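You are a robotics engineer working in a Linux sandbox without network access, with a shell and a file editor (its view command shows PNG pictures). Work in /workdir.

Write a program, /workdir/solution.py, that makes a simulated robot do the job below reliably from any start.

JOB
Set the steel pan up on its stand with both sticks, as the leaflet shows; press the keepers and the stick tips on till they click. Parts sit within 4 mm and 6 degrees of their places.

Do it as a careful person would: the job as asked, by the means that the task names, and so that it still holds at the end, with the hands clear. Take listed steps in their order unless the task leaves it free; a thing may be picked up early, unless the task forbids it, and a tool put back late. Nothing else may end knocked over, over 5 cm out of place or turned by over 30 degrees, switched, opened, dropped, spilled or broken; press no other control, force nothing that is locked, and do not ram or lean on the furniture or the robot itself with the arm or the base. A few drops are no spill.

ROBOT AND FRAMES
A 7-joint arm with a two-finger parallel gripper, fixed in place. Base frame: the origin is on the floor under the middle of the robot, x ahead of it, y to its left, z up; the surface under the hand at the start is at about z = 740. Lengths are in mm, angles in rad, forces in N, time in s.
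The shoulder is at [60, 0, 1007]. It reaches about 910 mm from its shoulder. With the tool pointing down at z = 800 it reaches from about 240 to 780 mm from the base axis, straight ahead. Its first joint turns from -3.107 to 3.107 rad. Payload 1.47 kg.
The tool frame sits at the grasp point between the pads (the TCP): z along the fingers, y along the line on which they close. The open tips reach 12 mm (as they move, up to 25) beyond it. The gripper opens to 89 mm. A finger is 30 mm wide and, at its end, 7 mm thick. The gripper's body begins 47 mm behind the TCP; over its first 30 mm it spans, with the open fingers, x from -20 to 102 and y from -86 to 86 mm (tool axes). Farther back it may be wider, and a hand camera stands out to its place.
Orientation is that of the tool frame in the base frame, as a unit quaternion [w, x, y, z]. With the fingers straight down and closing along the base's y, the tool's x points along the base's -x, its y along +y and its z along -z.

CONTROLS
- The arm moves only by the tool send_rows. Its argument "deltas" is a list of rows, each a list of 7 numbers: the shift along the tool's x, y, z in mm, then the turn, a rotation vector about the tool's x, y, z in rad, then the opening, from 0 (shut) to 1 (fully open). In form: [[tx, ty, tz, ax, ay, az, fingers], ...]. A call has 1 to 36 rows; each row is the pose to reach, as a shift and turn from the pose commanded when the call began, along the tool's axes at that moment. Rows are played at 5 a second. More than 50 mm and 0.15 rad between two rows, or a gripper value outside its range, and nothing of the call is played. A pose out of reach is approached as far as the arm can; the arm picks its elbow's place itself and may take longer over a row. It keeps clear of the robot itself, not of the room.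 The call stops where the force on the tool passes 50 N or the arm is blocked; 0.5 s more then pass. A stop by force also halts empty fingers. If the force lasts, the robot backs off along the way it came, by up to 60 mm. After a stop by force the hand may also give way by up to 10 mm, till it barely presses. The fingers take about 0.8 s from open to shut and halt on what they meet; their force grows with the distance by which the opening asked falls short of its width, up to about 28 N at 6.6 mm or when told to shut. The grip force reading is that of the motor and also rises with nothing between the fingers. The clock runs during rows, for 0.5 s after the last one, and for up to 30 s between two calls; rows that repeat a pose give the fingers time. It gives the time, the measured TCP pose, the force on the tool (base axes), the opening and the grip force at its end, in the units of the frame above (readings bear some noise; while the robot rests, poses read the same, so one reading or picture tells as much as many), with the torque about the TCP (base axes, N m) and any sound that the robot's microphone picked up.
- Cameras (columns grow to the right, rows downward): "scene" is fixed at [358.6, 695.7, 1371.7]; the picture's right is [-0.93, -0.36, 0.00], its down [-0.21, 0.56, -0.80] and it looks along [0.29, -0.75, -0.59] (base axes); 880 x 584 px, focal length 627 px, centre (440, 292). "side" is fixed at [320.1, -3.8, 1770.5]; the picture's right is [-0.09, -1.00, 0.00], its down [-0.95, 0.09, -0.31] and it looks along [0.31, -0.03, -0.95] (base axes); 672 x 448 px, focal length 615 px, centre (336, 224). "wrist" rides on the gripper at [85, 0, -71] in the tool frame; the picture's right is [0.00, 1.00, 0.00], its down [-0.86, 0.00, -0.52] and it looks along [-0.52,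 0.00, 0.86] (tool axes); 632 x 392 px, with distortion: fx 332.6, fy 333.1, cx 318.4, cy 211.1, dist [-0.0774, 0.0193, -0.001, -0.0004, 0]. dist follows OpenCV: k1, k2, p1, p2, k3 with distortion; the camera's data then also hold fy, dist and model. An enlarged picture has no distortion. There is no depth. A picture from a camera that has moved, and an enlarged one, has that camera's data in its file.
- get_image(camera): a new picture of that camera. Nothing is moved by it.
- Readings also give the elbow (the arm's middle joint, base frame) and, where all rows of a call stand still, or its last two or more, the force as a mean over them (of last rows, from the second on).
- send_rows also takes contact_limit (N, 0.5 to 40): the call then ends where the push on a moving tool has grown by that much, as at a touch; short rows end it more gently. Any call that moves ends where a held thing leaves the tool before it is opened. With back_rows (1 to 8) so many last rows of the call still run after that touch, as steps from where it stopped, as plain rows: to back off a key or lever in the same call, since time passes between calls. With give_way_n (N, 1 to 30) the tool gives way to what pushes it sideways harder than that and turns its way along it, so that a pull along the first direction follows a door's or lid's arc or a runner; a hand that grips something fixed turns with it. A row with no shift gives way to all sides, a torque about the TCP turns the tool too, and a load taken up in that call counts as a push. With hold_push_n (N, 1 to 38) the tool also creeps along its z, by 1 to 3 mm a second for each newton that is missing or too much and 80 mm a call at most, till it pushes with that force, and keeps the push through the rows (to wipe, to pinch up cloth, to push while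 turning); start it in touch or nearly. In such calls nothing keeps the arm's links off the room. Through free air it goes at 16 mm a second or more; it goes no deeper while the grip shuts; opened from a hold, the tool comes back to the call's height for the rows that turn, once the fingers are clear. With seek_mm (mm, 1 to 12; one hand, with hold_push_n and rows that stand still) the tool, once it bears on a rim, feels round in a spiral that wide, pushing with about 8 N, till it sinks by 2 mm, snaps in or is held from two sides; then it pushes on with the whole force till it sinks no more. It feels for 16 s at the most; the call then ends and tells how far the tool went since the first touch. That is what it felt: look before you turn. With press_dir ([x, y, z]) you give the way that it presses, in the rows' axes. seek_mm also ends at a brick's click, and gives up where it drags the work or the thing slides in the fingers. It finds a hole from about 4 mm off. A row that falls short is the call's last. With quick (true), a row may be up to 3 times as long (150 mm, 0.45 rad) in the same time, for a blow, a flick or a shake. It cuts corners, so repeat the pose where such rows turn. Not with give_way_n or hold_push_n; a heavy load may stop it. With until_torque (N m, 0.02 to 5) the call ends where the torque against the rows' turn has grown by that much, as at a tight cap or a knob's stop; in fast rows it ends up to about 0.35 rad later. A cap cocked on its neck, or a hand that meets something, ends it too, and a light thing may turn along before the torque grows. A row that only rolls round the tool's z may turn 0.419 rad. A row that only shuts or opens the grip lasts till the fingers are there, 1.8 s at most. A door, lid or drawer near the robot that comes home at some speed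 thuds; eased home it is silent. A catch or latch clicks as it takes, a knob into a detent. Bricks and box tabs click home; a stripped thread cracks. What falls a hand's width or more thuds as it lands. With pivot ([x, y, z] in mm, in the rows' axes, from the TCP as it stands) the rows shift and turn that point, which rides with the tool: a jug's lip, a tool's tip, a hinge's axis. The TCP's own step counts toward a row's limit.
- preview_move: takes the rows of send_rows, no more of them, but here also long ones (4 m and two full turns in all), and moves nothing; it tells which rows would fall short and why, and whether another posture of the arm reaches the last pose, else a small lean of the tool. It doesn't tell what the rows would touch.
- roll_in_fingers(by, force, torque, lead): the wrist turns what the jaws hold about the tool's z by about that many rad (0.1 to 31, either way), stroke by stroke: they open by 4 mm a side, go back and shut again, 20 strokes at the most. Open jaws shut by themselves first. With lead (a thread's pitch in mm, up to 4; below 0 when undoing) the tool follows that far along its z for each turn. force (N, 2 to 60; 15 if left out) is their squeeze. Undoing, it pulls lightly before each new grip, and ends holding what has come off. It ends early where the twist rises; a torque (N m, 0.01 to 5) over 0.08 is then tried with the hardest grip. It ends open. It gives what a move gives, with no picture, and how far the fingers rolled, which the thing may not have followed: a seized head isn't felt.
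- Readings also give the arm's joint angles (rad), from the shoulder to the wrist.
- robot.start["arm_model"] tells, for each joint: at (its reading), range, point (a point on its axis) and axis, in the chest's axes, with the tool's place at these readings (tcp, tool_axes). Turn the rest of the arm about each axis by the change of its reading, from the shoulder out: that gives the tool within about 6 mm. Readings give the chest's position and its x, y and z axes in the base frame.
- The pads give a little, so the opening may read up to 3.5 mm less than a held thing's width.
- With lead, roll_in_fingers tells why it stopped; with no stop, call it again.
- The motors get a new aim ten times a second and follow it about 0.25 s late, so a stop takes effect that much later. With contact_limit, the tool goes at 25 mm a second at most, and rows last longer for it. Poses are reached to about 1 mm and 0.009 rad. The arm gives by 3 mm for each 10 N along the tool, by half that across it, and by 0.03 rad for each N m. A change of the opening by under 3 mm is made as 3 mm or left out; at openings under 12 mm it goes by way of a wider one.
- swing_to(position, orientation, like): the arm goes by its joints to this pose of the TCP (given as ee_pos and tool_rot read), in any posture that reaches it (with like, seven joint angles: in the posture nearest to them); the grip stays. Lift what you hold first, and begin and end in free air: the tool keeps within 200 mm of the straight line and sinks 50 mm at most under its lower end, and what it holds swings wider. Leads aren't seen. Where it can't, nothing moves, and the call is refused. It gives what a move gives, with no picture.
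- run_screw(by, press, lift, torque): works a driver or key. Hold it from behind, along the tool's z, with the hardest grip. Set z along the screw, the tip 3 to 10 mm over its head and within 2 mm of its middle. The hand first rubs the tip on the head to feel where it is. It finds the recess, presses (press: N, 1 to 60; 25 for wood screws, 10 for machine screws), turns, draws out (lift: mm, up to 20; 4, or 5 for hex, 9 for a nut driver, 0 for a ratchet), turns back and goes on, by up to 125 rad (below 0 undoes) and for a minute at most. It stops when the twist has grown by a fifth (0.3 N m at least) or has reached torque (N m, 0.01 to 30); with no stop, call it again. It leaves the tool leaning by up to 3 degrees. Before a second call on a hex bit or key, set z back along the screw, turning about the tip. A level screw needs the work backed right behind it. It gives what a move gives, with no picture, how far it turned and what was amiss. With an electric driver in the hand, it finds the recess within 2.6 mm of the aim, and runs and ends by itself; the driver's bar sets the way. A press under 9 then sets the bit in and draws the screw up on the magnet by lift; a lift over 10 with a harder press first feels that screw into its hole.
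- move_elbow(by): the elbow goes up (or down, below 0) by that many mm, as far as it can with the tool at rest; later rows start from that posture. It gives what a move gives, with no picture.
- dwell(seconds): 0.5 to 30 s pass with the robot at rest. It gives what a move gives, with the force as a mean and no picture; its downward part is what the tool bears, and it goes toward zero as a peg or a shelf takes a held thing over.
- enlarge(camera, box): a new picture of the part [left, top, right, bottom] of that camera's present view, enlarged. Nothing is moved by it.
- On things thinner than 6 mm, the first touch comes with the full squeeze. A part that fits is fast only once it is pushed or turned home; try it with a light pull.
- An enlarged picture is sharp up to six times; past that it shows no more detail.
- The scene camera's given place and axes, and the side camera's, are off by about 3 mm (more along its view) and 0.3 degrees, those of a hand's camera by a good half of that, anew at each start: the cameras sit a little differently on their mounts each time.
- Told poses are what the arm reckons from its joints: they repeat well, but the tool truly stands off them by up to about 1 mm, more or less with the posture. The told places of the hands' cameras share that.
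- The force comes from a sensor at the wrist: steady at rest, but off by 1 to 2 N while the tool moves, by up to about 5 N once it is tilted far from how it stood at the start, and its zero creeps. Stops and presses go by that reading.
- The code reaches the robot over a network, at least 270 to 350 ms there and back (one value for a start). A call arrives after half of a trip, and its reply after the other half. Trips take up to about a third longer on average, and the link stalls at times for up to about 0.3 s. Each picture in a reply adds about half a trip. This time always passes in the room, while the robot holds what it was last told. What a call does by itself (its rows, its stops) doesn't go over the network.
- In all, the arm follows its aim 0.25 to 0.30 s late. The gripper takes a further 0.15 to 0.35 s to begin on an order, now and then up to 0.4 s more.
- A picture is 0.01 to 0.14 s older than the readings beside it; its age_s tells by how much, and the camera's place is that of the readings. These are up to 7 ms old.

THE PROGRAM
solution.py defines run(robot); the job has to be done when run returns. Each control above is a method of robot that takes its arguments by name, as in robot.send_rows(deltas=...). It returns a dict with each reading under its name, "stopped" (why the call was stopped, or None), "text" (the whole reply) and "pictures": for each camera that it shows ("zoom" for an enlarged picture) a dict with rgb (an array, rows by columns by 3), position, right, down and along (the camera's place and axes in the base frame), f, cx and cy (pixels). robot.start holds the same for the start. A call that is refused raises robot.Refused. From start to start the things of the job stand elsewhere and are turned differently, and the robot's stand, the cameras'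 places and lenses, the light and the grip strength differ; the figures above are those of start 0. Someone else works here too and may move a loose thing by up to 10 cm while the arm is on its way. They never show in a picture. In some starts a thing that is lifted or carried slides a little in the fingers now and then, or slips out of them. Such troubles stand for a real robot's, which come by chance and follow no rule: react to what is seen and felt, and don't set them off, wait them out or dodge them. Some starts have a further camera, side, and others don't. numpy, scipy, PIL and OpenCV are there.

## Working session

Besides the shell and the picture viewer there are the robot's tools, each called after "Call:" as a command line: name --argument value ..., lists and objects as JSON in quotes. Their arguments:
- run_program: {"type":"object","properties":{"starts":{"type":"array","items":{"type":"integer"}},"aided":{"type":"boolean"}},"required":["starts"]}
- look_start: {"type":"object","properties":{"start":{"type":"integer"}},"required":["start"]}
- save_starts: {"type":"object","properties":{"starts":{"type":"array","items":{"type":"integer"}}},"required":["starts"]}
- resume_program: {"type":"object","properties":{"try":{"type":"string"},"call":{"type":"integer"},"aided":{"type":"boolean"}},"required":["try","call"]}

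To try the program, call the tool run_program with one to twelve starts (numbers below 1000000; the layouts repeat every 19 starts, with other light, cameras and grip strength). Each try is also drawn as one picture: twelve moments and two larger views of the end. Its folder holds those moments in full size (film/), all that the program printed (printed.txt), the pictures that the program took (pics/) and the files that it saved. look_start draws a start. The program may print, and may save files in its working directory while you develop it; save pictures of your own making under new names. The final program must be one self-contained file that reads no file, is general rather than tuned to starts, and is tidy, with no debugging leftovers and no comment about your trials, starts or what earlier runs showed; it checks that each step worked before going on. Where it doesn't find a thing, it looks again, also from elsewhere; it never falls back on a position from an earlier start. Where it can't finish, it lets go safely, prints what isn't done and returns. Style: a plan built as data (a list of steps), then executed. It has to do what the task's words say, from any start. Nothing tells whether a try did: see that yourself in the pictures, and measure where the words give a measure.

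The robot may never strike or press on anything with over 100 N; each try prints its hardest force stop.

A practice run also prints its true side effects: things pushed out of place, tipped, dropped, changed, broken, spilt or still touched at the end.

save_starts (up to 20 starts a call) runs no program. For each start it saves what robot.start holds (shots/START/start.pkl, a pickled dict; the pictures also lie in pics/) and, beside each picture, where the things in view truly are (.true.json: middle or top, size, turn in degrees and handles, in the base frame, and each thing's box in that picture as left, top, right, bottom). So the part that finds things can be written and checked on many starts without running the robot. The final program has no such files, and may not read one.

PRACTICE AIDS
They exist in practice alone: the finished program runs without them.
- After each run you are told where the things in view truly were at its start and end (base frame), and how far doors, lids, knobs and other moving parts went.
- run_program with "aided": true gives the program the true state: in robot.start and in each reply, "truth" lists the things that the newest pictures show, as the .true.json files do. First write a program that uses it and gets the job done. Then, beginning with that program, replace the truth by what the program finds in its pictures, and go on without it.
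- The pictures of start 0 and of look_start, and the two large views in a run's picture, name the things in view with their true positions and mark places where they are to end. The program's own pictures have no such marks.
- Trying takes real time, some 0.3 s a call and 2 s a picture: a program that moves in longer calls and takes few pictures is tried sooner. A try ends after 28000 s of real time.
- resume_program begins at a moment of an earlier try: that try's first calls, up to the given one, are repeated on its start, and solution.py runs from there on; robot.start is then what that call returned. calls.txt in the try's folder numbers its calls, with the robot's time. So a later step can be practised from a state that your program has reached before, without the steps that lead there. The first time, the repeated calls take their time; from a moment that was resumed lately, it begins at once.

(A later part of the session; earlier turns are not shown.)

```bash
cd /workdir; cat src/40_arm.py src/50_scene.py src/55_strays.py
```

```text
# ---------------------------------------------------------------- the arm

class Trouble(Exception):
    """A step did not go as planned."""


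FULL_OPENING = 89.0
SHOULDER = np.array([60.0, 0.0, 1007.0])
POSTURE = [0, 0, 0, 1.7, 0, 1.4, 0]


def between(A, B, share):
    step = untwist(inv(A) @ B)
    return A @ twist(step * share)


def divide(poses, step, angle=0.13):
    """Poses along the straight lines through these, at most a step apart; the first one is left out."""
    out = []
    for A, B in zip(poses, poses[1:]):
        move = untwist(inv(A) @ B)
        count = int(np.ceil(max(np.linalg.norm(move[:3]) / step, np.linalg.norm(move[3:]) / angle, 1)))
        out += [A @ twist(move * k / count) for k in range(1, count + 1)]
    return out


class Arm:
    """The robot's controls in terms of poses in the base frame, and its newest readings."""

    def __init__(self, robot):
        self.robot = robot
        self.clicked = False
        self.note(robot.start)
        self.aim = self.pose         # the pose last commanded
        self.opening = self.width    # the opening last commanded

    def note(self, reply):
        w, x, y, z = reply["tool_rot"]
        self.pose = shift(*reply["ee_pos"]) @ turn(*Rotation.from_quat([x, y, z, w]).as_rotvec())
        self.width = reply["gripper_width"]
        self.force = np.array(reply["contact_force"], float)
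        self.joints = np.array(reply["joint angles"], float)
        self.clicked |= any(line.startswith("heard") and ("snap" in line or "click" in line)
                            for line in reply["text"].splitlines())

    def play(self, poses, **options):
        """Go through the poses, a row each; returns why the arm stopped early, if it did."""
        for first in range(0, len(poses), 36):
            batch = poses[first:first + 36]
            rows = [[*untwist(inv(self.aim) @ T).tolist(), self.opening / FULL_OPENING] for T in batch]
            reply = self.robot.send_rows(deltas=rows, **options)
            self.note(reply)
            if reply["stopped"] or "out of reach" in reply["text"]:
                self.aim = self.pose
                return reply["stopped"] or "the pose is out of reach"
            pressing = self.force[2] > 2
            self.aim = batch[-1] if pressing else between(batch[-1], self.pose, 0.3)
        return None

    def move(self, *poses, step=40.0, **options):
        return self.play(divide([self.aim, *poses], step), **options)

    def grip(self, opening):
        self.opening = opening
        if self.play([self.aim] * 2):
            self.play([self.aim] * 2)

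    def swing(self, T):
        x, y, z, w = Rotation.from_matrix(T[:3, :3]).as_quat()
        try:
            self.note(self.robot.swing_to(position=T[:3, 3].tolist(), orientation=[w, x, y, z], like=POSTURE))
        except self.robot.Refused as refusal:
            print(f"The arm keeps its posture: {refusal}")
        self.aim = self.pose


# ---------------------------------------------------------------- knowing where things are

CELL = 2.5
GRID = np.stack(np.meshgrid(np.arange(250, 950, CELL), np.arange(-620, 620, CELL), indexing="ij"), -1)
RACK_SEATS = {POST_KIND: POST_SLEEVES, STICK_KIND: STICK_SLEEVES}
COUNTS = {PAN_KIND: 1, BRACE_KIND: 1, POST_KIND: 2, STICK_KIND: 2, KEEPER_KIND: 2, TIP_KIND: 2}
LYING_FLAT = (3, 3, 0.5, 0.002, 0.002, 0.04)
STANDING_LOOSE = (1.2, 1.2, 0.5, 0.012, 0.012, 0.03)


def cells_of(points):
    """The grid's indices of the cells under these points."""
    index = np.rint((points[..., :2] - GRID[0, 0]) / CELL).astype(int)
    return tuple(np.moveaxis(np.clip(index, 0, np.array(GRID.shape[:2]) - 1), -1, 0))


def top_view(views, labels, z, colours):
    """How surely each cell of the grid, taken at height z, shows one of the colours."""
    points = np.c_[GRID.reshape(-1, 2), np.full(GRID.size // 2, z)]
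    votes, total = 0.0, 1e-3
    for view, image in zip(views, labels):
        found = view.labels_at(points, image)
        rays = points - view.pose[:3, 3]
        weight = (rays[:, 2] ** 2 / np.sum(rays ** 2, 1)) ** 4 * (found != UNSEEN)
        votes = votes + weight * np.array([np.isin(found, codes(c)) for c in colours])
        total = total + weight
    return (votes / total).reshape(-1, *GRID.shape[:2]).astype(np.float32)


def likely_poses(kind, views, labels, table):
    """Upright poses on the table, best first, at which the outline of a kind of thing fits its colour."""
    like, bare = top_view(views, labels, table + 0.8 * kind.shape.solids[0].high[2], [kind.colours, ["table"]])
    radius = np.linalg.norm(kind.shape.points[:, :2], axis=1).max()
    yaws = np.zeros(1) if kind in (PAN_KIND, TIP_KIND) else np.arange(0, np.pi, 6 / radius)
    half, scores = int(radius / CELL) + 7, []
    for yaw in yaws:
        inside = np.zeros((2 * half + 1,) * 2, np.uint8)
        for quad in apply(turn(z=yaw), kind.shape.points)[kind.shape.quads][..., 1::-1]:
            cv2.fillConvexPoly(inside, np.rint((quad / CELL + half) * 16).astype(np.int32), 1, shift=4)
        ring = cv2.dilate(inside, np.ones((11, 11), np.uint8)) - cv2.dilate(inside, np.ones((5, 5), np.uint8))
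        scores.append(cv2.filter2D(like - bare, -1, inside / inside.sum())
                      + cv2.filter2D(bare, -1, ring / ring.sum()) - 1)
    score, best = np.max(scores, 0), np.argmax(scores, 0)
    for _ in range(4):
        cell = np.unravel_index(score.argmax(), score.shape)
        if score[cell] < 0.15:
            return
        yield shift(*GRID[cell], table) @ turn(z=yaws[best[cell]])
        score[np.linalg.norm(GRID - GRID[cell], axis=2) < max(15, 0.3 * radius)] = -1


class Scene:
    """The wrist camera, and the things that it has found."""

    def __init__(self, arm):
        self.arm = arm
        self.error = np.eye(4)       # of the camera's told pose on the hand
        self.mount = None            # its true pose there
        self.things = []
        self.plinth = None
        self.table = 740.0
        self.clutter = np.zeros((0, 3))
        self.ground = np.zeros(GRID.shape[:2], bool)     # the cells that are known to be table

    def look(self):
        view = View(self.arm.robot.get_image(camera="wrist")["pictures"]["wrist"])
        view.tool, view.opening = self.arm.pose, self.arm.width
        view.mount = self.mount = self.error @ inv(view.tool) @ view.pose
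        view.pose = view.tool @ view.mount
        view.covers = [(Shape(*fingers(view.opening).solids, knuckles(view.opening)[0]), inv(view.mount))]
        return view

    def calibrate(self, views):
        """Find how the camera truly sits on the hand, from the fingers in its pictures."""
        def error(x):
            return views[0].mount @ twist(x) @ inv(views[0].mount)

        for view in views:
            view.covers = []
        x, support, _ = align([(view, fingers(view.opening), ()) for view in views],
                              lambda x: [inv(error(x) @ view.mount) for view in views], [1, 1, 2, .002, .002, .002], 4)
        if support > 0.5:
            self.error = error(x) @ self.error

    def fit(self, thing, views, spread, reach, frame=None):
        """Fit a thing to the views; returns its new pose and, as align does, how well they bear it out.

        spread is how far it may have shifted and turned, in the given frame or else in its own."""
        frame = thing.pose if frame is None else frame
        local = inv(frame) @ thing.pose
        items = [(view, thing.kind.shape, [(other.kind.shape, inv(view.pose) @ other.pose)
                                           for other in self.things if other is not thing]) for view in views]
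        x, support, merit = align(items, lambda x: [inv(view.pose) @ frame @ twist(x) @ local for view in views],
                                   spread, reach)
        pose = frame @ twist(x) @ local
        if len(thing.kind.turns) > 2:
            pose = pose @ turn(z=-heading(inv(thing.pose) @ pose))
        return pose, support, merit

    def shows(self, thing, views):
        """The share of a thing's visible surface that has its colour in the views."""
        found = []
        for view in views:
            points = apply(thing.pose, thing.kind.shape.skin[1])
            points = points[::1 + len(points) // 300]
            for other in self.things:
                if other is not thing:
                    points = points[~other.kind.shape.hides(inv(view.pose) @ other.pose, apply(inv(view.pose), points))]
            found.append(view.labels_at(points))
        return colour_share(found, thing.kind.colours)

    def locate(self, thing, views, spread, reach, frame=None):
        """Bring a thing's pose up to date if the views show it near there, and tell whether they do."""
        before = thing.pose
        thing.pose, support, _ = self.fit(thing, views, spread, reach, frame)
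        if support < 0.55 or self.shows(thing, views) < np.interp(support, (0.55, 0.85, 0.9), (0.5, 0.2, 0)):
            thing.pose = before
            return False
        if thing is self.plinth:
            thing.pose = shift(*thing.pose[:2, 3], self.table) @ turn(z=heading(thing.pose))
            for part in self.mounted():
                part.pose = thing.pose @ inv(before) @ part.pose
        return True

    def seated(self, part, seat):
        """The pose at a seat on the plinth that is turned most like the part."""
        home = self.plinth.pose @ seat
        return home @ min(part.kind.turns, key=lambda T: abs(heading(inv(part.pose) @ home @ T)))

    def mounted(self):
        return [t for t in self.things if t.seat is not None]

    def loose(self, kind):
        return [t for t in self.things if t.seat is None and t.kind is kind]

    def missing(self, kind):
        return sum(t.kind is kind for t in self.things) < COUNTS.get(kind, 1)

    def unexplained(self, views, wholly=True):
        """The views' colour labels with the known things blanked, wholly or but for what may lie on their bodies."""
        images = [view.labels.copy() for view in views]
        for view, image in zip(views, images):
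            for thing in self.things:
                for number, solid in enumerate(thing.kind.shape.solids):
                    mask = view.mask(solid, inv(view.pose) @ thing.pose, 2)
                    if not wholly and number == 0:
                        mask &= np.isin(image, codes(thing.kind.colours))
                    image[mask] = UNSEEN
        return images

    def search(self, kind, views):
        """Add the missing things of a kind that stand upright on the table."""
        height = 3 if kind in (PLINTH_KIND, PAN_KIND) else 0.7
        spread = (4, 4, height, 0.002, 0.002, 0.04 if kind.shape.size > 100 else 0.2)
        for pose in likely_poses(kind, views, self.unexplained(views), self.table) if self.missing(kind) else ():
            turned = [Thing(kind, pose @ turn(z=a * DEG)) for a in range(0, 360, 2 if kind is PAN_KIND else 180)]
            thing = max(turned, key=lambda t: t.mark_shown(views) if kind.mark else self.fit(t, views, spread, 9)[2])
            if self.missing(kind) and self.locate(thing, views, spread, 9):
                self.things.append(thing)

    def search_rack(self, rack, views):
        """Add the posts and sticks that stand in the rack."""
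        for kind, seats in RACK_SEATS.items():
            for seat in seats:
                thing = Thing(kind, rack.pose @ seat, racked=True)
                if self.missing(kind) and self.locate(thing, views, STANDING_LOOSE, 4):
                    self.things.append(thing)

    def map_clutter(self, views):
        """Take whatever is neither table nor a known thing for a steep heap to keep away from."""
        images = [view.labels.copy() for view in views]
        for image, blanked in zip(images, self.unexplained(views)):
            image[image != blanked] = COLOURS.index("table")
        bare, other = top_view(views, images, self.table, [["table"], COLOURS[1:-1]])
        self.ground = ndimage.binary_fill_holes(self.ground | (bare > 0.05))
        height = 1.5 * CELL * ndimage.distance_transform_edt(bare < 0.05)
        keep = (height > 10) & (height < 260) & ndimage.maximum_filter(other > 0.95, 41)
        keep[np.arange(len(keep)) % 4 > 0] = keep[:, np.arange(keep.shape[1]) % 4 > 0] = False
        self.clutter = np.c_[GRID[keep], self.table + height[keep]]

    def find_plinth(self, views):
        """Find the plinth, with what is mounted on it, where it was or else anywhere."""
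        if self.plinth and self.locate(self.plinth, views, LYING_FLAT, 8):
            return True
        parts, others = self.mounted(), [t for t in self.things if t.seat is None and t is not self.plinth]
        self.things = []
        self.search(PLINTH_KIND, views)
        found = bool(self.things)
        if found:
            self.plinth = self.things[0]
            self.table = self.plinth.pose[2, 3] if abs(self.plinth.pose[2, 3] - self.table) > 4 else self.table
            for part in parts:
                part.pose = self.plinth.pose @ part.seat
        self.things = [self.plinth, *parts, *others] if self.plinth else []
        return found

    def survey(self, views):
        """Keep the things that are still where they were; at first, find them as they are laid out."""
        self.things = [t for t in self.things if not t.racked]
        for thing in [t for t in self.things if t.seat is None and t is not self.plinth]:
            if not self.locate(thing, views, (1, 1, 0.3, 0.002, 0.002, 0.01), 4, shift(*thing.middle)):
                self.things.remove(thing)
        self.search(RACK_KIND, views)
        for rack in self.loose(RACK_KIND):
            self.search_rack(rack, views)
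        if not self.ground.any():
            for kind in (PAN_KIND, BRACE_KIND, KEEPER_KIND, TIP_KIND):
                self.search(kind, views)
        self.map_clutter(views)

    def obstacles(self, *skip):
        points = [apply(t.pose, t.kind.shape.skin[0]) for t in self.things if t not in skip]
        return np.concatenate([self.clutter, *points])

    def clearance(self, part):
        """How far each cell is from the table's edge and from all things but the part."""
        free = self.ground.copy()
        free[cells_of(self.obstacles(part))] = free[[0, -1]] = free[:, [0, -1]] = False
        return CELL * ndimage.distance_transform_edt(free)


# ---------------------------------------------------------------- things that have fallen or been moved

def patches(scene, kind, views):
    """The middles of the patches in space that show a kind's colours and belong to nothing known, biggest first."""
    cells, heights = GRID[::2, ::2], scene.table + np.arange(6, 150, 8)
    points = np.stack(np.broadcast_arrays(cells[..., :1], cells[..., 1:], heights), -1)
    found = np.array([view.labels_at(points.reshape(-1, 3), image)
                      for view, image in zip(views, scene.unexplained(views, False))]).reshape(-1, *points.shape[:3])
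    hits = np.isin(found, codes(kind.colours)).sum(0)
    misses = (found != UNSEEN).sum(0) - hits
    weight = np.where(hits > 1, hits >= 3 * misses, 0.3 * (hits > misses) * (heights == heights[0]))
    weight *= scene.ground[::2, ::2, None]
    groups, count = ndimage.label(weight > 0, np.ones((3, 3, 3)))
    sizes = ndimage.sum(weight, groups, np.arange(1, count + 1))
    usual = len(kind.shape.skin[0]) * np.clip(kind.shape.size / 12, 3, 7) ** 2 / 80
    for group in np.argsort(-np.minimum(sizes, usual ** 2 / sizes))[:3]:
        if sizes[group] > usual / 25:
            yield np.average(points[groups == group + 1], 0, weight[groups == group + 1])


def outline_fits(scene, kind, centre, views):
    """Some poses near a point, best first, in which a kind of thing stays within its colours in all the views."""
    rng, maps = np.random.default_rng(0), []
    for image in scene.unexplained(views, False):
        own, unseen = [ndimage.distance_transform_edt(~np.isin(image, codes(c))) for c in (kind.colours, ["unseen"])]
        maps.append(np.minimum(own, unseen + 4))
    inner = [Shape(solid).skin[1] for solid in kind.shape.solids]
    sample = np.concatenate([rng.choice(points, 20 if number else 50) for number, points in enumerate(inner)])
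    sample -= kind.shape.middle
    rests = {id(rest): rest for rest in (UPRIGHT, *kind.rests)}.values()
    starts = np.array([shift(*centre) @ turn(z=a * DEG) @ rest for rest in rests for a in range(0, 360, 30)])

    def misfit(poses):
        points = np.einsum("nij,kj->nki", poses[:, :3, :3], sample) + poses[:, None, :3, 3]
        cost = np.maximum(scene.table - points[..., 2], 0).max(1)
        cost += 60 / kind.shape.size * (1 - np.sum(poses[:, 2, :3] * starts[:, 2, :3], 1)) * 20
        for view, distance in zip(views, maps):
            pixels = np.clip(np.rint(view.project(points.reshape(-1, 3))), 0, view.size - 1).astype(int)
            scale = np.linalg.norm(centre - view.pose[:3, 3]) / view.focal[0]
            off = np.where(view.inside(pixels, 1), distance[pixels[:, 1], pixels[:, 0]], 4) * scale
            cost += np.sqrt(1 + off).reshape(len(poses), -1).mean(1) * 6 / len(views)
        return cost

    poses, costs = starts.copy(), misfit(starts)
    for size in np.geomspace(1, 0.04, 400):
        step = rng.normal(size=6) * (rng.random(6) < 0.5) * ([5 + kind.shape.size / 15] * 3 + [0.25] * 3)
        tried = poses @ twist(step * size)
        new = misfit(tried)
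        poses[new < costs], costs = tried[new < costs], np.minimum(new, costs)
    kept = []
    for pose in poses[np.argsort(costs)]:
        if all(np.trace((inv(other) @ pose @ T)[:3, :3]) < 2.3 for other in kept for T in kind.turns):
            kept.append(pose)
    return [pose @ shift(*-kind.shape.middle) for pose in kept[:8]]


def settled(thing, table):
    """A thing's pose with a face exactly level, and exactly on the table, if it is nearly so."""
    pose, middle = thing.pose, thing.middle
    if len(thing.kind.turns) > 2:
        pose = pose @ turn(z=np.arctan2(-pose[2, 1], -pose[2, 0]))
    face = pose[:3, :3] @ unit(np.rint(pose[2, :3]))
    if np.linalg.norm(np.cross(face, UP)) * thing.kind.shape.size < 4:
        pose = shift(*middle) @ turn(*np.cross(face, UP)) @ shift(*-middle) @ pose
    height = apply(pose, thing.kind.shape.points)[:, 2].min() - table
    return shift(z=-height) @ pose if height < 2.5 else pose


def identify(scene, kind, centre, views):
    """The thing near a point, in whatever way it lies, or None if the views don't bear one out."""
    options = []
    for pose in outline_fits(scene, kind, centre, views):
        thing = Thing(kind, pose)
        for spread in (3, 1.5):
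            angle = spread * min(0.06, 2 / kind.shape.size)
            thing.pose, support, merit = scene.fit(thing, views, [spread] * 3 + [angle] * 3, 3 * spread, shift(*thing.middle))
        if kind.mark:
            merit *= 1 + thing.mark_shown(views)
        if support > 0.6 and scene.shows(thing, views) > 0.5:
            options.append((merit, thing))
    if not options:
        return None
    thing = max(options, key=lambda option: option[0])[1]
    thing.pose = settled(thing, scene.table)
    return thing
```

```bash
cd /workdir; cat src/60_paths.py src/65_moves.py; cat dev.py inject.py
```

```text
# ---------------------------------------------------------------- keeping clear and within reach

def wrist_of(T):
    """Where the forearm ends for this pose of the tool."""
    axis = T[:3, 2]
    point = T[:3, 3] - 247 * axis
    out = point - SHOULDER - (point - SHOULDER) @ axis * axis
    return point - 76 * out / np.linalg.norm(out)


def wrist_joints(T):
    """About how the wrist's joints stand with the elbow up: the forearm's twist, the bend and the hand's roll."""
    axis, wrist = T[:3, 2], wrist_of(T) - SHOULDER
    for _ in range(2):
        length, outward = np.linalg.norm(wrist), unit(wrist * [1, 1, 0])
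        pitch = np.arcsin(wrist[2] / length) - np.arccos(min(1, (length ** 2 + 34700) / (702 * length))) - 0.223
        forearm = np.cos(pitch) * outward + np.sin(pitch) * UP
        out = unit(forearm - forearm @ axis * axis)
        wrist = T[:3, 3] - 247 * axis - 76 * out - SHOULDER
    under = np.sin(pitch) * outward - np.cos(pitch) * UP
    return (np.arccos(np.clip(unit(axis - forearm @ axis * forearm) @ under, -1, 1)),
            np.arccos(np.clip(forearm @ axis, -1, 1)), np.arccos(np.clip(out @ T[:3, 0], -1, 1)))


def cramp(T):
    """How much a pose strains the wrist's joints; from 1 on it is too much."""
    forearm, bend, roll = wrist_joints(T)
    return max(0, (forearm - 1.4) / 0.6, (0.25 - bend) / 0.25, (roll - 2.4) / 0.4) + roll / 50


def overreach(T):
    """By how much a pose is too far from the robot, or too near to it."""
    arm = wrist_of(T) - SHOULDER
    inward = max(0.0, -unit(arm[:2]) @ T[:2, 2])
    return max(0.0, np.linalg.norm(arm) + 40 * inward - 643, 280 - np.linalg.norm(T[:2, 3]))


def bearing(T):
    return np.arctan2(*(wrist_of(T) - SHOULDER)[1::-1])


def pulled_in(T, by):
    return shift(-by * np.cos(bearing(T)), -by * np.sin(bearing(T))) @ T


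def turned(T, like, pivot):
    """The pose T, turned about a point in the tool's frame till it is oriented like another."""
    return shift(*apply(T, pivot) - apply(like, pivot)) @ like


def unwound(A, B, pivot):
    """Poses from A to B along which the pivot goes straight and the hand rolls the way that its last joint can."""
    head, goal = [bearing(T) + wrap(np.arctan2(T[0, 1], -T[1, 1]) - bearing(T)) for T in (A, B)]
    return [turned(shift(*apply(B, pivot) * s - apply(A, pivot) * s) @ A,
                   turn(z=head + (goal - head) * s) @ between(turn(z=-head) @ A, turn(z=-goal) @ B, s), pivot)
            for s in np.linspace(0, 1, 2 + int(2 * abs(goal - head)))[1:]]


def ways(A, B, pivot):
    """Ways from A to B: out towards the robot, across on a slope or at some height, and in again."""
    low, top = sorted((A[2, 3], B[2, 3]))
    for pulls in ((0, 0), (70, 0), (0, 70), (70, 70), (140, 0), (0, 140), (140, 70), (140, 140), (210, 0), (210, 70)):
        first, last = [pulled_in(T, by) for T, by in zip((A, B), pulls)]
        for first in (first, turned(first, B, pivot)) if pulls[0] else (first,):
            yield [A, *unwound(A, first, pivot), *unwound(first, last, pivot), B]
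            for height in (low, *(top + np.array([0, 20, 45, 70, 100, 135, 175, 220]))):
                over = [shift(z=height - T[2, 3]) @ T for T in (first, last)]
                out, back = [max(pair, key=lambda T: T[2, 3]) for pair in zip((first, last), over)]
                yield [A, *unwound(A, out, pivot), over[0], *unwound(*over, pivot), back, B]


class Room:
    """Tells how clear of the things around it the hand is, with a load (shape, pose in the tool) if it has one."""

    def __init__(self, points, table, opening, load=None):
        self.points, self.table = points, table
        boxes = [(s.at, s) for s in (*fingers(opening).solids, *knuckles(opening), *HAND_BODY)]
        boxes += [(load[1] @ s.at, s) for s in load[0].solids] if load else []
        self.frames = np.array([inv(T @ shift(*(s.low + s.high) / 2)) for T, s in boxes])
        self.halves = np.array([(s.high - s.low) / 2 for _, s in boxes])
        self.pivot = apply(load[1], load[0].middle) if load else np.zeros(3)
        self.tips = fingers(opening).points
        self.bulk = np.concatenate([s.points for s in (*knuckles(opening), *HAND_BODY)]
                                   + ([apply(load[1], load[0].points)] if load else []))
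        corners = np.concatenate([apply(T @ inv(s.at), s.points) for T, s in boxes])
        self.low, self.high = corners.min(0) - 30, corners.max(0) + 30

    def gap(self, T):
        """The least distance to anything, up to 30 mm; below 0 where they would meet."""
        local = apply(inv(T), self.points)
        local = local[((local > self.low) & (local < self.high)).all(1)]
        beyond = np.abs(self.frames[:, :3, :3] @ local.T + self.frames[:, :3, 3:]) - self.halves[..., None]
        gaps = np.linalg.norm(np.maximum(beyond, 0), axis=1) + np.minimum(beyond.max(1), 0)
        wrist = wrist_of(T)
        forearm = SHOULDER + 120 * UP - wrist
        high = self.points[self.points[:, 2] > wrist[2] - 130] - wrist
        along = np.clip(high @ forearm / (forearm @ forearm), 0, 1)
        return min(gaps.min(initial=30), np.linalg.norm(high - along[:, None] * forearm, axis=1).min(initial=82) - 52,
                   apply(T, self.bulk)[:, 2].min() - self.table)

    def strain(self, T):
        """How bad a pose is to work in; infinite if it can't be used."""
        if T[2, 2] > -0.45 or abs(T[2, 1]) > 0.65 or apply(T, self.tips)[:, 2].min() < self.table - 1.5:
            return np.inf
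        over, joints = overreach(T), cramp(T)
        gap = self.gap(T) if over < 6 and joints < 1 else -np.inf
        if gap < -1.5:
            return np.inf
        return 0.2 * max(0, 14 - gap) ** 2 + 100 * (gap < 0.5) + 25 * over + 100 * joints + 100 * abs(T[2, 1])

    def route(self, A, B, toll=0.0):
        """The best way from A to B that keeps clear; toll is what each mm of height adds to the cost of a mm."""
        def price(way):
            points = np.array([apply(T, self.pivot) for T in way])
            heights = (points[1:, 2] + points[:-1, 2]) / 2 - points[:, 2].min()
            return np.linalg.norm(np.diff(points, axis=0), axis=1) @ (1 + toll * heights)

        ends = [(T[:3, 3], self.gap(T) - 1.5, overreach(T) + 1) for T in (A, B)]
        best, chosen = 8000.0, None
        for way in sorted(ways(A, B, self.pivot), key=price):
            cost = price(way)
            for T in divide(way, 18, 0.15) if cost < best else ():
                wanted = min(25, *[gap + 0.15 * np.linalg.norm(T[:3, 3] - at) for at, gap, _ in ends])
                gap = self.gap(T)
                cost += 0.3 * max(0, wanted - gap) ** 2 + 8000 * (gap < min(wanted, 3))
                cost += 300 * max(0, overreach(T) - max(over for _, _, over in ends)) + 1000 * max(0, cramp(T) - 1)
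                if cost >= best:
                    break
            if cost < best:
                best, chosen = cost, way
        if chosen is None:
            raise Trouble("there is no clear way")
        return [T for before, T in zip(chosen, chosen[1:]) if not np.allclose(before, T)] or [B]


# ---------------------------------------------------------------- choosing how to take a part

LIFT, HOVER = 38.0, 10.0


@dataclass(eq=False)
class Move:
    """The next move of a part: to its seat, or else to a rest from which it can be taken better."""
    cost: float
    part: Thing
    grip: Grip
    opening: float               # of the fingers on their way to it
    start_turn: np.ndarray       # the part's own turns that suit the grip at the two ends
    end_turn: np.ndarray
    rest: np.ndarray = None


class Planner:
    """Finds the move that leaves the hand most room; a failed grip is the less likely to be chosen again."""

    def __init__(self, scene):
        self.scene = scene
        self.tried = []

    def strains(self, kind, poses, slack, rise, skip):
        """For a part at each pose and each grip: the least strain over the part's turns, and the turn that gives it."""
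        points = self.scene.obstacles(*skip)
        rooms = {width: Room(points, self.scene.table, width + slack) for width in {grip.width for grip in kind.grips}}
        table = np.full((len(poses), len(kind.grips), len(kind.turns)), np.inf)
        for p, g, t in np.ndindex(table.shape):
            tool, room = poses[p] @ kind.turns[t] @ kind.grips[g].pose, rooms[kind.grips[g].width]
            table[p, g, t] = room.strain(tool)
            if np.isfinite(table[p, g, t]):
                table[p, g, t] += room.strain(shift(z=rise) @ tool) + max(0, 5 - room.gap(tool @ shift(z=-30))) ** 2
        return table.min(2), table.argmin(2)

    def rests(self, part):
        """Poses in which a part could be laid on the bare table: a few roomy spots for each way and direction."""
        kind, clearance, spots = part.kind, self.scene.clearance(part), GRID[::6, ::6].reshape(-1, 2)
        remote = np.abs(np.linalg.norm(spots, axis=1) - 520) / 6 + np.linalg.norm(spots - part.middle[:2], axis=1) / 20
        for rest, angle in product(kind.rests, range(0, 360, 30)):
            if angle and abs(rest[2, 2]) > 0.5 and len(kind.turns) > 2:
                continue
            pose = turn(z=angle * DEG) @ kind.resting(rest)
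            room = clearance[cells_of(spots[:, None] + apply(pose, kind.shape.skin[0][::3])[:, :2])].min(1)
            cost = np.where(room > 20, remote - np.minimum(room, 70), np.inf)
            for _ in range(3):
                if np.isfinite(cost.min()):
                    spot = spots[cost.argmin()]
                    yield shift(*spot, self.scene.table + 1) @ pose
                    cost[np.linalg.norm(spots - spot, axis=1) < 130] = np.inf

    def takes(self, part):
        """For each grip: what it costs to take the part by it, the part's turn for that, and the opening."""
        kind, options = part.kind, []
        for slack, cost in ((18, 0), (9, 30)):
            strains, turns = self.strains(kind, [part.pose], slack, LIFT, [part])
            options.append([(strain + cost + grip.cost + 60 * self.tried[:-1].count(grip), kind.turns[turn_index], grip.width + slack)
                            for strain, turn_index, grip in zip(strains[0], turns[0], kind.grips)])
        return [min(both, key=lambda option: option[0]) for both in zip(*options)]

    def next_move(self, part, home, depth, skip):
        """The best move for a part that is to end at home; skip are things that the hand may come close to there."""
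        kind, takes = part.kind, self.takes(part)
        here = np.array([take[0] for take in takes])
        (there,), (end_turns,) = self.strains(kind, [home], 8, depth + HOVER, [part, *skip])
        g = np.argmin(here + there)
        if here[g] + there[g] < 520:
            return Move(here[g] + there[g], part, kind.grips[g], takes[g][2], takes[g][1], kind.turns[end_turns[g]])
        rests = list(self.rests(part))
        if rests:
            costs, turns = self.strains(kind, rests, 18, LIFT, [part])
            taking = costs + [grip.cost for grip in kind.grips]
            onward = (taking + there).min(1)
            onward = np.minimum(onward, (taking + (costs + onward[:, None]).min(0)).min(1) + 200)
            onward += [np.linalg.norm(rest[:3, 3] - part.middle) / 10 for rest in rests]
            total = here + costs + onward[:, None] + 200
            r, h = np.unravel_index(total.argmin(), total.shape)
            if total[r, h] < here[g] + there[g]:
                return Move(total[r, h], part, kind.grips[h], takes[h][2], takes[h][1], kind.turns[turns[r, h]], rests[r])
        return Move(here[g] + there[g], part, kind.grips[g], takes[g][2], takes[g][1], kind.turns[end_turns[g]])


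# ======== development hooks (not part of the final program)
import pickle, time, os
np.set_printoptions(precision=2, suppress=True, linewidth=220)
_L = open('log.txt', 'w')
def log(*a): print(*a, file=_L, flush=True)
_S = dict(n=0, calls=0, pic=None, w=None)
def _wrap(cls, name, fn):
    old = getattr(cls, name); setattr(cls, name, lambda *a, **k: fn(old, *a, **k))
def _note(old, s, r):
    old(s, r); o = r['stopped']
    known = ('time_s', 'ee_pos', 'tool_rot', 'contact_force', 'wrist_torque', 'gripper_width', 'grip_force', 'joint angles', 'elbow', 'chest', 'mean force', 'stopped in', 'joints allow')
    extra = [l for l in r['text'].split('\n') if l and not l.startswith(known)]
    log('  mv %.0fs' % r['time_s'], r['ee_pos'], 'F', r['contact_force'], 'M', r['wrist_torque'], 'w', r['gripper_width'], r['grip_force'], 'j', s.joints[[0, 2, 4, 5, 6]].round(1), (o or '').replace("the force on the tool changed by as much as was asked; the commanded pose now lies on the row's line, as far along as the tool got", 'touch')[:200], extra or '')
    _S['t'] = r['time_s']
_wrap(Arm, 'note', _note)
def _look(old, s):
    v = old(s); _S['n'] += 1; v.n = _S['n']; return v
_wrap(Scene, 'look', _look)
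def _overlay(view, things):
    im = np.clip(view.rgb[..., ::-1] * 1.3, 0, 255).astype(np.uint8)
    im = getattr(view, 'im', cv2.resize(im, None, fx=2, fy=2, interpolation=cv2.INTER_CUBIC)); view.im = im
    for shape, T, others in things:
        t = Trace(view, shape, T, 1, others)
        for p, a, w, pk, pl in zip(t.at, t.across, t.weight, t.peaks, t.places):
            d = np.array([-a[1], a[0]]) * w * 2.5; ok = (pk * (abs(pl) < 1.5)).max() > 0.3
            P = lambda q: tuple(int(v) for v in np.rint(((q + .5) * 2 - .5) * 16))
            cv2.line(im, P(p - d), P(p + d), (0, 255, 0) if ok else (255, 0, 255), 1, cv2.LINE_AA, 4)
    cv2.putText(im, str(view.n), (8, 30), 0, 1, (255, 255, 255), 2)
    cv2.imwrite('o%03d.jpg' % view.n, im, [1, 80])
def _fit(old, s, thing, views, *a, **k):
    p, sup, merit = old(s, thing, views, *a, **k); d = untwist(inv(thing.pose) @ p); _S['fit'] = (d, sup); _S['col'] = -1
    if _S.get('ident'): _S['hyp'].append((p, sup, merit)); return p, sup, merit
    for v in views: _overlay(v, [(thing.kind.shape, inv(v.pose) @ p, [(o.kind.shape, inv(v.pose) @ o.pose) for o in s.things if o is not thing])])
    return p, sup, merit
_wrap(Scene, 'fit', _fit)
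def _shows(old, *a, **k): _S['col'] = r = old(*a, **k); return r
_wrap(Scene, 'shows', _shows)
def _locate(old, s, thing, views, *a, **k):
    r = old(s, thing, views, *a, **k); d, sup = _S['fit']
    if len(views) < 3: log('  see', [v.n for v in views], thing.kind.name, 'OK' if r else 'NO', d[:3].round(1), (d[3:] / DEG).round(1), 'sup %.2f col %.2f' % (sup, _S['col']), 'at', thing.pose[:3, 3].round(1))
    return r
_wrap(Scene, 'locate', _locate)
def _say(name):
    def f(old, s, *a, **k):
        log(name.upper(), *[getattr(x, 'name', '') for x in a], 'cpu %.0f' % time.process_time())
        try: return old(s, *a, **k)
        except Trouble as t: log('  TROUBLE in', name, t); raise
    return f
for _n in ('perform', 'pick', 'insert', 'recover', 'press', 'check', 'look_around', 'set_down', 'inspect'):
    if hasattr(Worker, _n): _wrap(Worker, _n, _say(_n))
def _tool(T): return '%s tilt %.0f cam %+.1f j %s over %.0f' % (T[:3, 3].round(), np.arccos(-T[2, 2].clip(-1, 1)) / DEG, T[2, 0], np.round(wrist_joints(T), 1), overreach(T))
def _choose(old, s, step, pl):
    m = old(s, step, pl); T = m.part.pose @ m.start_turn @ m.grip.pose
    E = (s.scene.plinth.pose @ step.seat if m.rest is None else m.rest) @ m.end_turn @ m.grip.pose
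    log('  chose grip', step.kind.grips.index(m.grip), 'cost %.0f' % m.cost, _tool(T), '-> seat' if m.rest is None else '-> REST up %s' % m.rest[2, :3].round(), _tool(E)); return m
_wrap(Worker, 'choose', _choose)
def _route(old, s, A, B, *a):
    r = old(s, A, B, *a); log('  route', [T[:3, 3].round().astype(int).tolist() for T in r], 'gap %.0f' % min(s.gap(T) for T in divide([A, *r], 18))); return r
_wrap(Room, 'route', _route)

_KINDS = {k.name: k for k in (PLINTH_KIND, RACK_KIND, POST_KIND, BRACE_KIND, PAN_KIND, KEEPER_KIND, STICK_KIND, TIP_KIND)}
class _P(pickle.Pickler):
    def persistent_id(s, o):
        if isinstance(o, Kind): return o.name
        if o is Thing: return 'Thing'
        if o is Move: return 'Move'
        if isinstance(o, Grip): return next((k.name, k.grips.index(o)) for k in _KINDS.values() if o in k.grips)
        if o is _S['w'].arm.robot: return 'robot'
def _dump(w, tag):
    _S['w'] = w; n = _S['calls']
    with open('state%03d.pkl' % n, 'wb') as f: _P(f).dump(dict(w.__dict__, arm=None, scene=None, _scene=dict(w.scene.__dict__, arm=None), _opening=w.arm.opening))
    log('STATE', n, tag)
def _load(robot, data):
    import io
    class U(pickle.Unpickler):
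        def persistent_load(s, k): return robot if k == 'robot' else _KINDS[k[0]].grips[k[1]] if isinstance(k, tuple) else _KINDS.get(k) or globals()[k]
        def find_class(s, m, n): return globals()[n] if n in ('Thing', 'Move') else super().find_class(m, n)
    d = U(io.BytesIO(data)).load(); w = Worker(robot)
    w.scene.__dict__.update(d.pop('_scene'), arm=w.arm); w.arm.opening = d.pop('_opening'); w.__dict__.update(d, arm=w.arm, scene=w.scene)
    return w
class _Count:
    def __init__(s, r): s.r = r
    def __getattr__(s, n):
        a = getattr(s.r, n)
        if n in ('start', 'Refused') or not callable(a): return a
        def f(*x, **k): _S['calls'] += 1; return a(*x, **k)
        return f
_wrap(Arm, '__init__', lambda old, s, r: old(s, _Count(r)))
def _dumper(name):
    def f(old, s, *a, **k):
        try: _dump(s, name)
        except Exception as e: log('no dump', e)
        return old(s, *a, **k)
    return f
for _n in ('perform', 'insert', 'recover'):
    if hasattr(Worker, _n): _wrap(Worker, _n, _dumper(_n))

def _play(old, s, poses, **k):
    r = old(s, poses, **k)
    if not r: log('  err', untwist(inv(shift(*poses[-1][:3, 3])) @ s.pose @ inv(shift(*-poses[-1][:3, 3]) @ poses[-1]))[:3].round(1), (untwist(inv(poses[-1]) @ s.pose)[3:] / DEG).round(2))
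    return r
_wrap(Arm, 'play', _play)
def _lower(old, s, *a):
    r = old(s, *a); log('  SHORT %.1f' % r); return r
_wrap(Worker, 'lower', _lower)
def _push(old, s, home):
    r = old(s, home); log('  PUSHED', r, '%.1f' % (s.arm.pose - home)[2, 3]); return r
_wrap(Worker, 'push_on', _push)
def _pack(scene, views): return dict(things=[(t.kind.name, t.pose, t.seat) for t in scene.things], table=scene.table, ground=np.packbits(scene.ground),
    views=[dict(v.__dict__, rgb=cv2.imencode('.png', v.rgb.astype(np.uint8))[1], covers=None, im=None, labels=None) for v in views])
_identify, _patches = identify, patches
def identify(scene, kind, centre, views):
    pickle.dump(dict(_pack(scene, views), kind=kind.name, centre=centre), open('ident%03d.pkl' % views[0].n, 'wb'))
    _S['ident'], _S['hyp'] = True, []; t0 = time.process_time()
    t = _identify(scene, kind, centre, views); _S['ident'] = False
    log('  IDENT', [v.n for v in views], kind.name, 'near', centre.round(), '->', t and (t.middle.round(1), 'up', t.pose[2, :3].round(2), 'z axis', t.pose[:3, 2].round(2)), '%.1fs' % (time.process_time() - t0),
        ' '.join('%.2f/%.0f' % h[1:] for h in _S['hyp'][1::2]))
    if t:
        for v in views: _overlay(v, [(kind.shape, inv(v.pose) @ t.pose, [(o.kind.shape, inv(v.pose) @ o.pose) for o in scene.things])])
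    return t
def patches(scene, kind, views):
    pickle.dump(dict(_pack(scene, views), kind=kind.name), open('patch%03d_%s.pkl' % (views[-1].n, kind.name[-3:]), 'wb'))
    r = list(_patches(scene, kind, views)); log('  PATCHES', kind.name, [c.round().tolist() for c in r]); return r
def _sits(old, s, step, part):
    r = old(s, step, part); m = untwist(inv(s.scene.seated(part, step.seat)) @ part.pose)
    if np.linalg.norm(m[:3]) < 30: log('  SITS', step.name, r, m[:3].round(1), (m[3:] / DEG).round(1))
    return r
_wrap(Worker, 'sits', _sits)

def _sight(old, s, view):
    _S['ident'], _S['hyp'] = True, []; g = s.grasp
    old(s, view); _S['ident'] = False; p = s.move.part
    log('  HELD', view.n, p.kind.name, ' '.join('%.2f/%.0f' % h[1:] for h in _S['hyp'][:4]), 'SLID %s' % untwist(s.grasp @ inv(g)).round(2) if g is not s.grasp else '')
    _overlay(view, [(p.kind.shape, inv(view.pose) @ p.pose, [])])
_wrap(Worker, 'sight_part', _sight)


# ---- development only: let parts go in mid-air to practise the recovery
WANT = '@WANT@'.split(',')
_I = dict(left=None, rng=None, done=set(), truth={})
def _inote(old, s, r):
    old(s, r)
_ofind = Scene.look
def _ilook(old, s):
    rob = s.arm.robot
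    class Tap:
        def get_image(_, **k):
            r = rob.get_image(**k); _I['last'] = r.get('truth') or []; return r
    s.arm.robot = Tap()
    try: return old(s)
    finally: s.arm.robot = rob
_wrap(Scene, 'look', _ilook)
_NM = {'fork post': 'fork post', 'stick': 'pan stick', 'brace': 'brace', 'pan': 'steel pan', 'keeper': 'keeper', 'stick tip': 'stick tip'}
def _iinspect(old, s, kind, centre):
    r = old(s, kind, centre)
    try: log('  TRUTH', [(t['centre'], t['tilt']) for t in _I['last'] if t['name'].endswith(_NM[kind.name])])
    except Exception as e: log('  TRUTH?', e, str(_I['last'])[:300])
    return r
_wrap(Worker, 'inspect', _iinspect)
def _iinsert(old, s, step):
    if _I['rng'] is None:
        _I['rng'] = rng = np.random.default_rng(int(abs(s.scene.plinth.pose[0, 3]) * 1e4))
        _I['steps'] = [rng.choice([p.name for p in PLAN if p.name.endswith(w)]) for w in WANT]; log('WILL DROP', _I['steps'])
    if step.name in _I['steps']:
        _I['steps'].remove(step.name); _I['left'] = int(_I['rng'].integers(1, 24))
    try: return old(s, step)
    finally: _I['left'] = None
_wrap(Worker, 'insert', _iinsert)
def _iplay(old, s, poses, **k):
    n = _I['left']
    if n is None or k: return old(s, poses, **k)
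    if n > len(poses) and poses[-1][2, 3] and len(poses) > 6 and _I.get('front') != id(s):
        n = _I['left'] = max(1, len(poses) - int(_I['rng'].integers(0, 6)))
    if n > len(poses): return old(s, poses)
    _I['left'] = None; keep = s.opening; poses = (list(poses) + [poses[-1]] * 3)[:n + 2]; n = max(0, n - 2)
    rows = [[*untwist(inv(s.aim) @ T).tolist(), (keep if i < n else s.width + 12) / FULL_OPENING] for i, T in enumerate(poses)]
    r = s.robot.send_rows(deltas=rows); s.note(r); s.aim = s.pose; log('DROPPED at', s.pose[:3, 3].round()); print('(let go at', s.pose[:3, 3].round(), ')')
    s.opening = s.width + 12; old(s, [s.aim] * 2); s.opening = keep; old(s, [s.aim] * 2)
    return 'dropped'
_wrap(Arm, 'play', _iplay)
```

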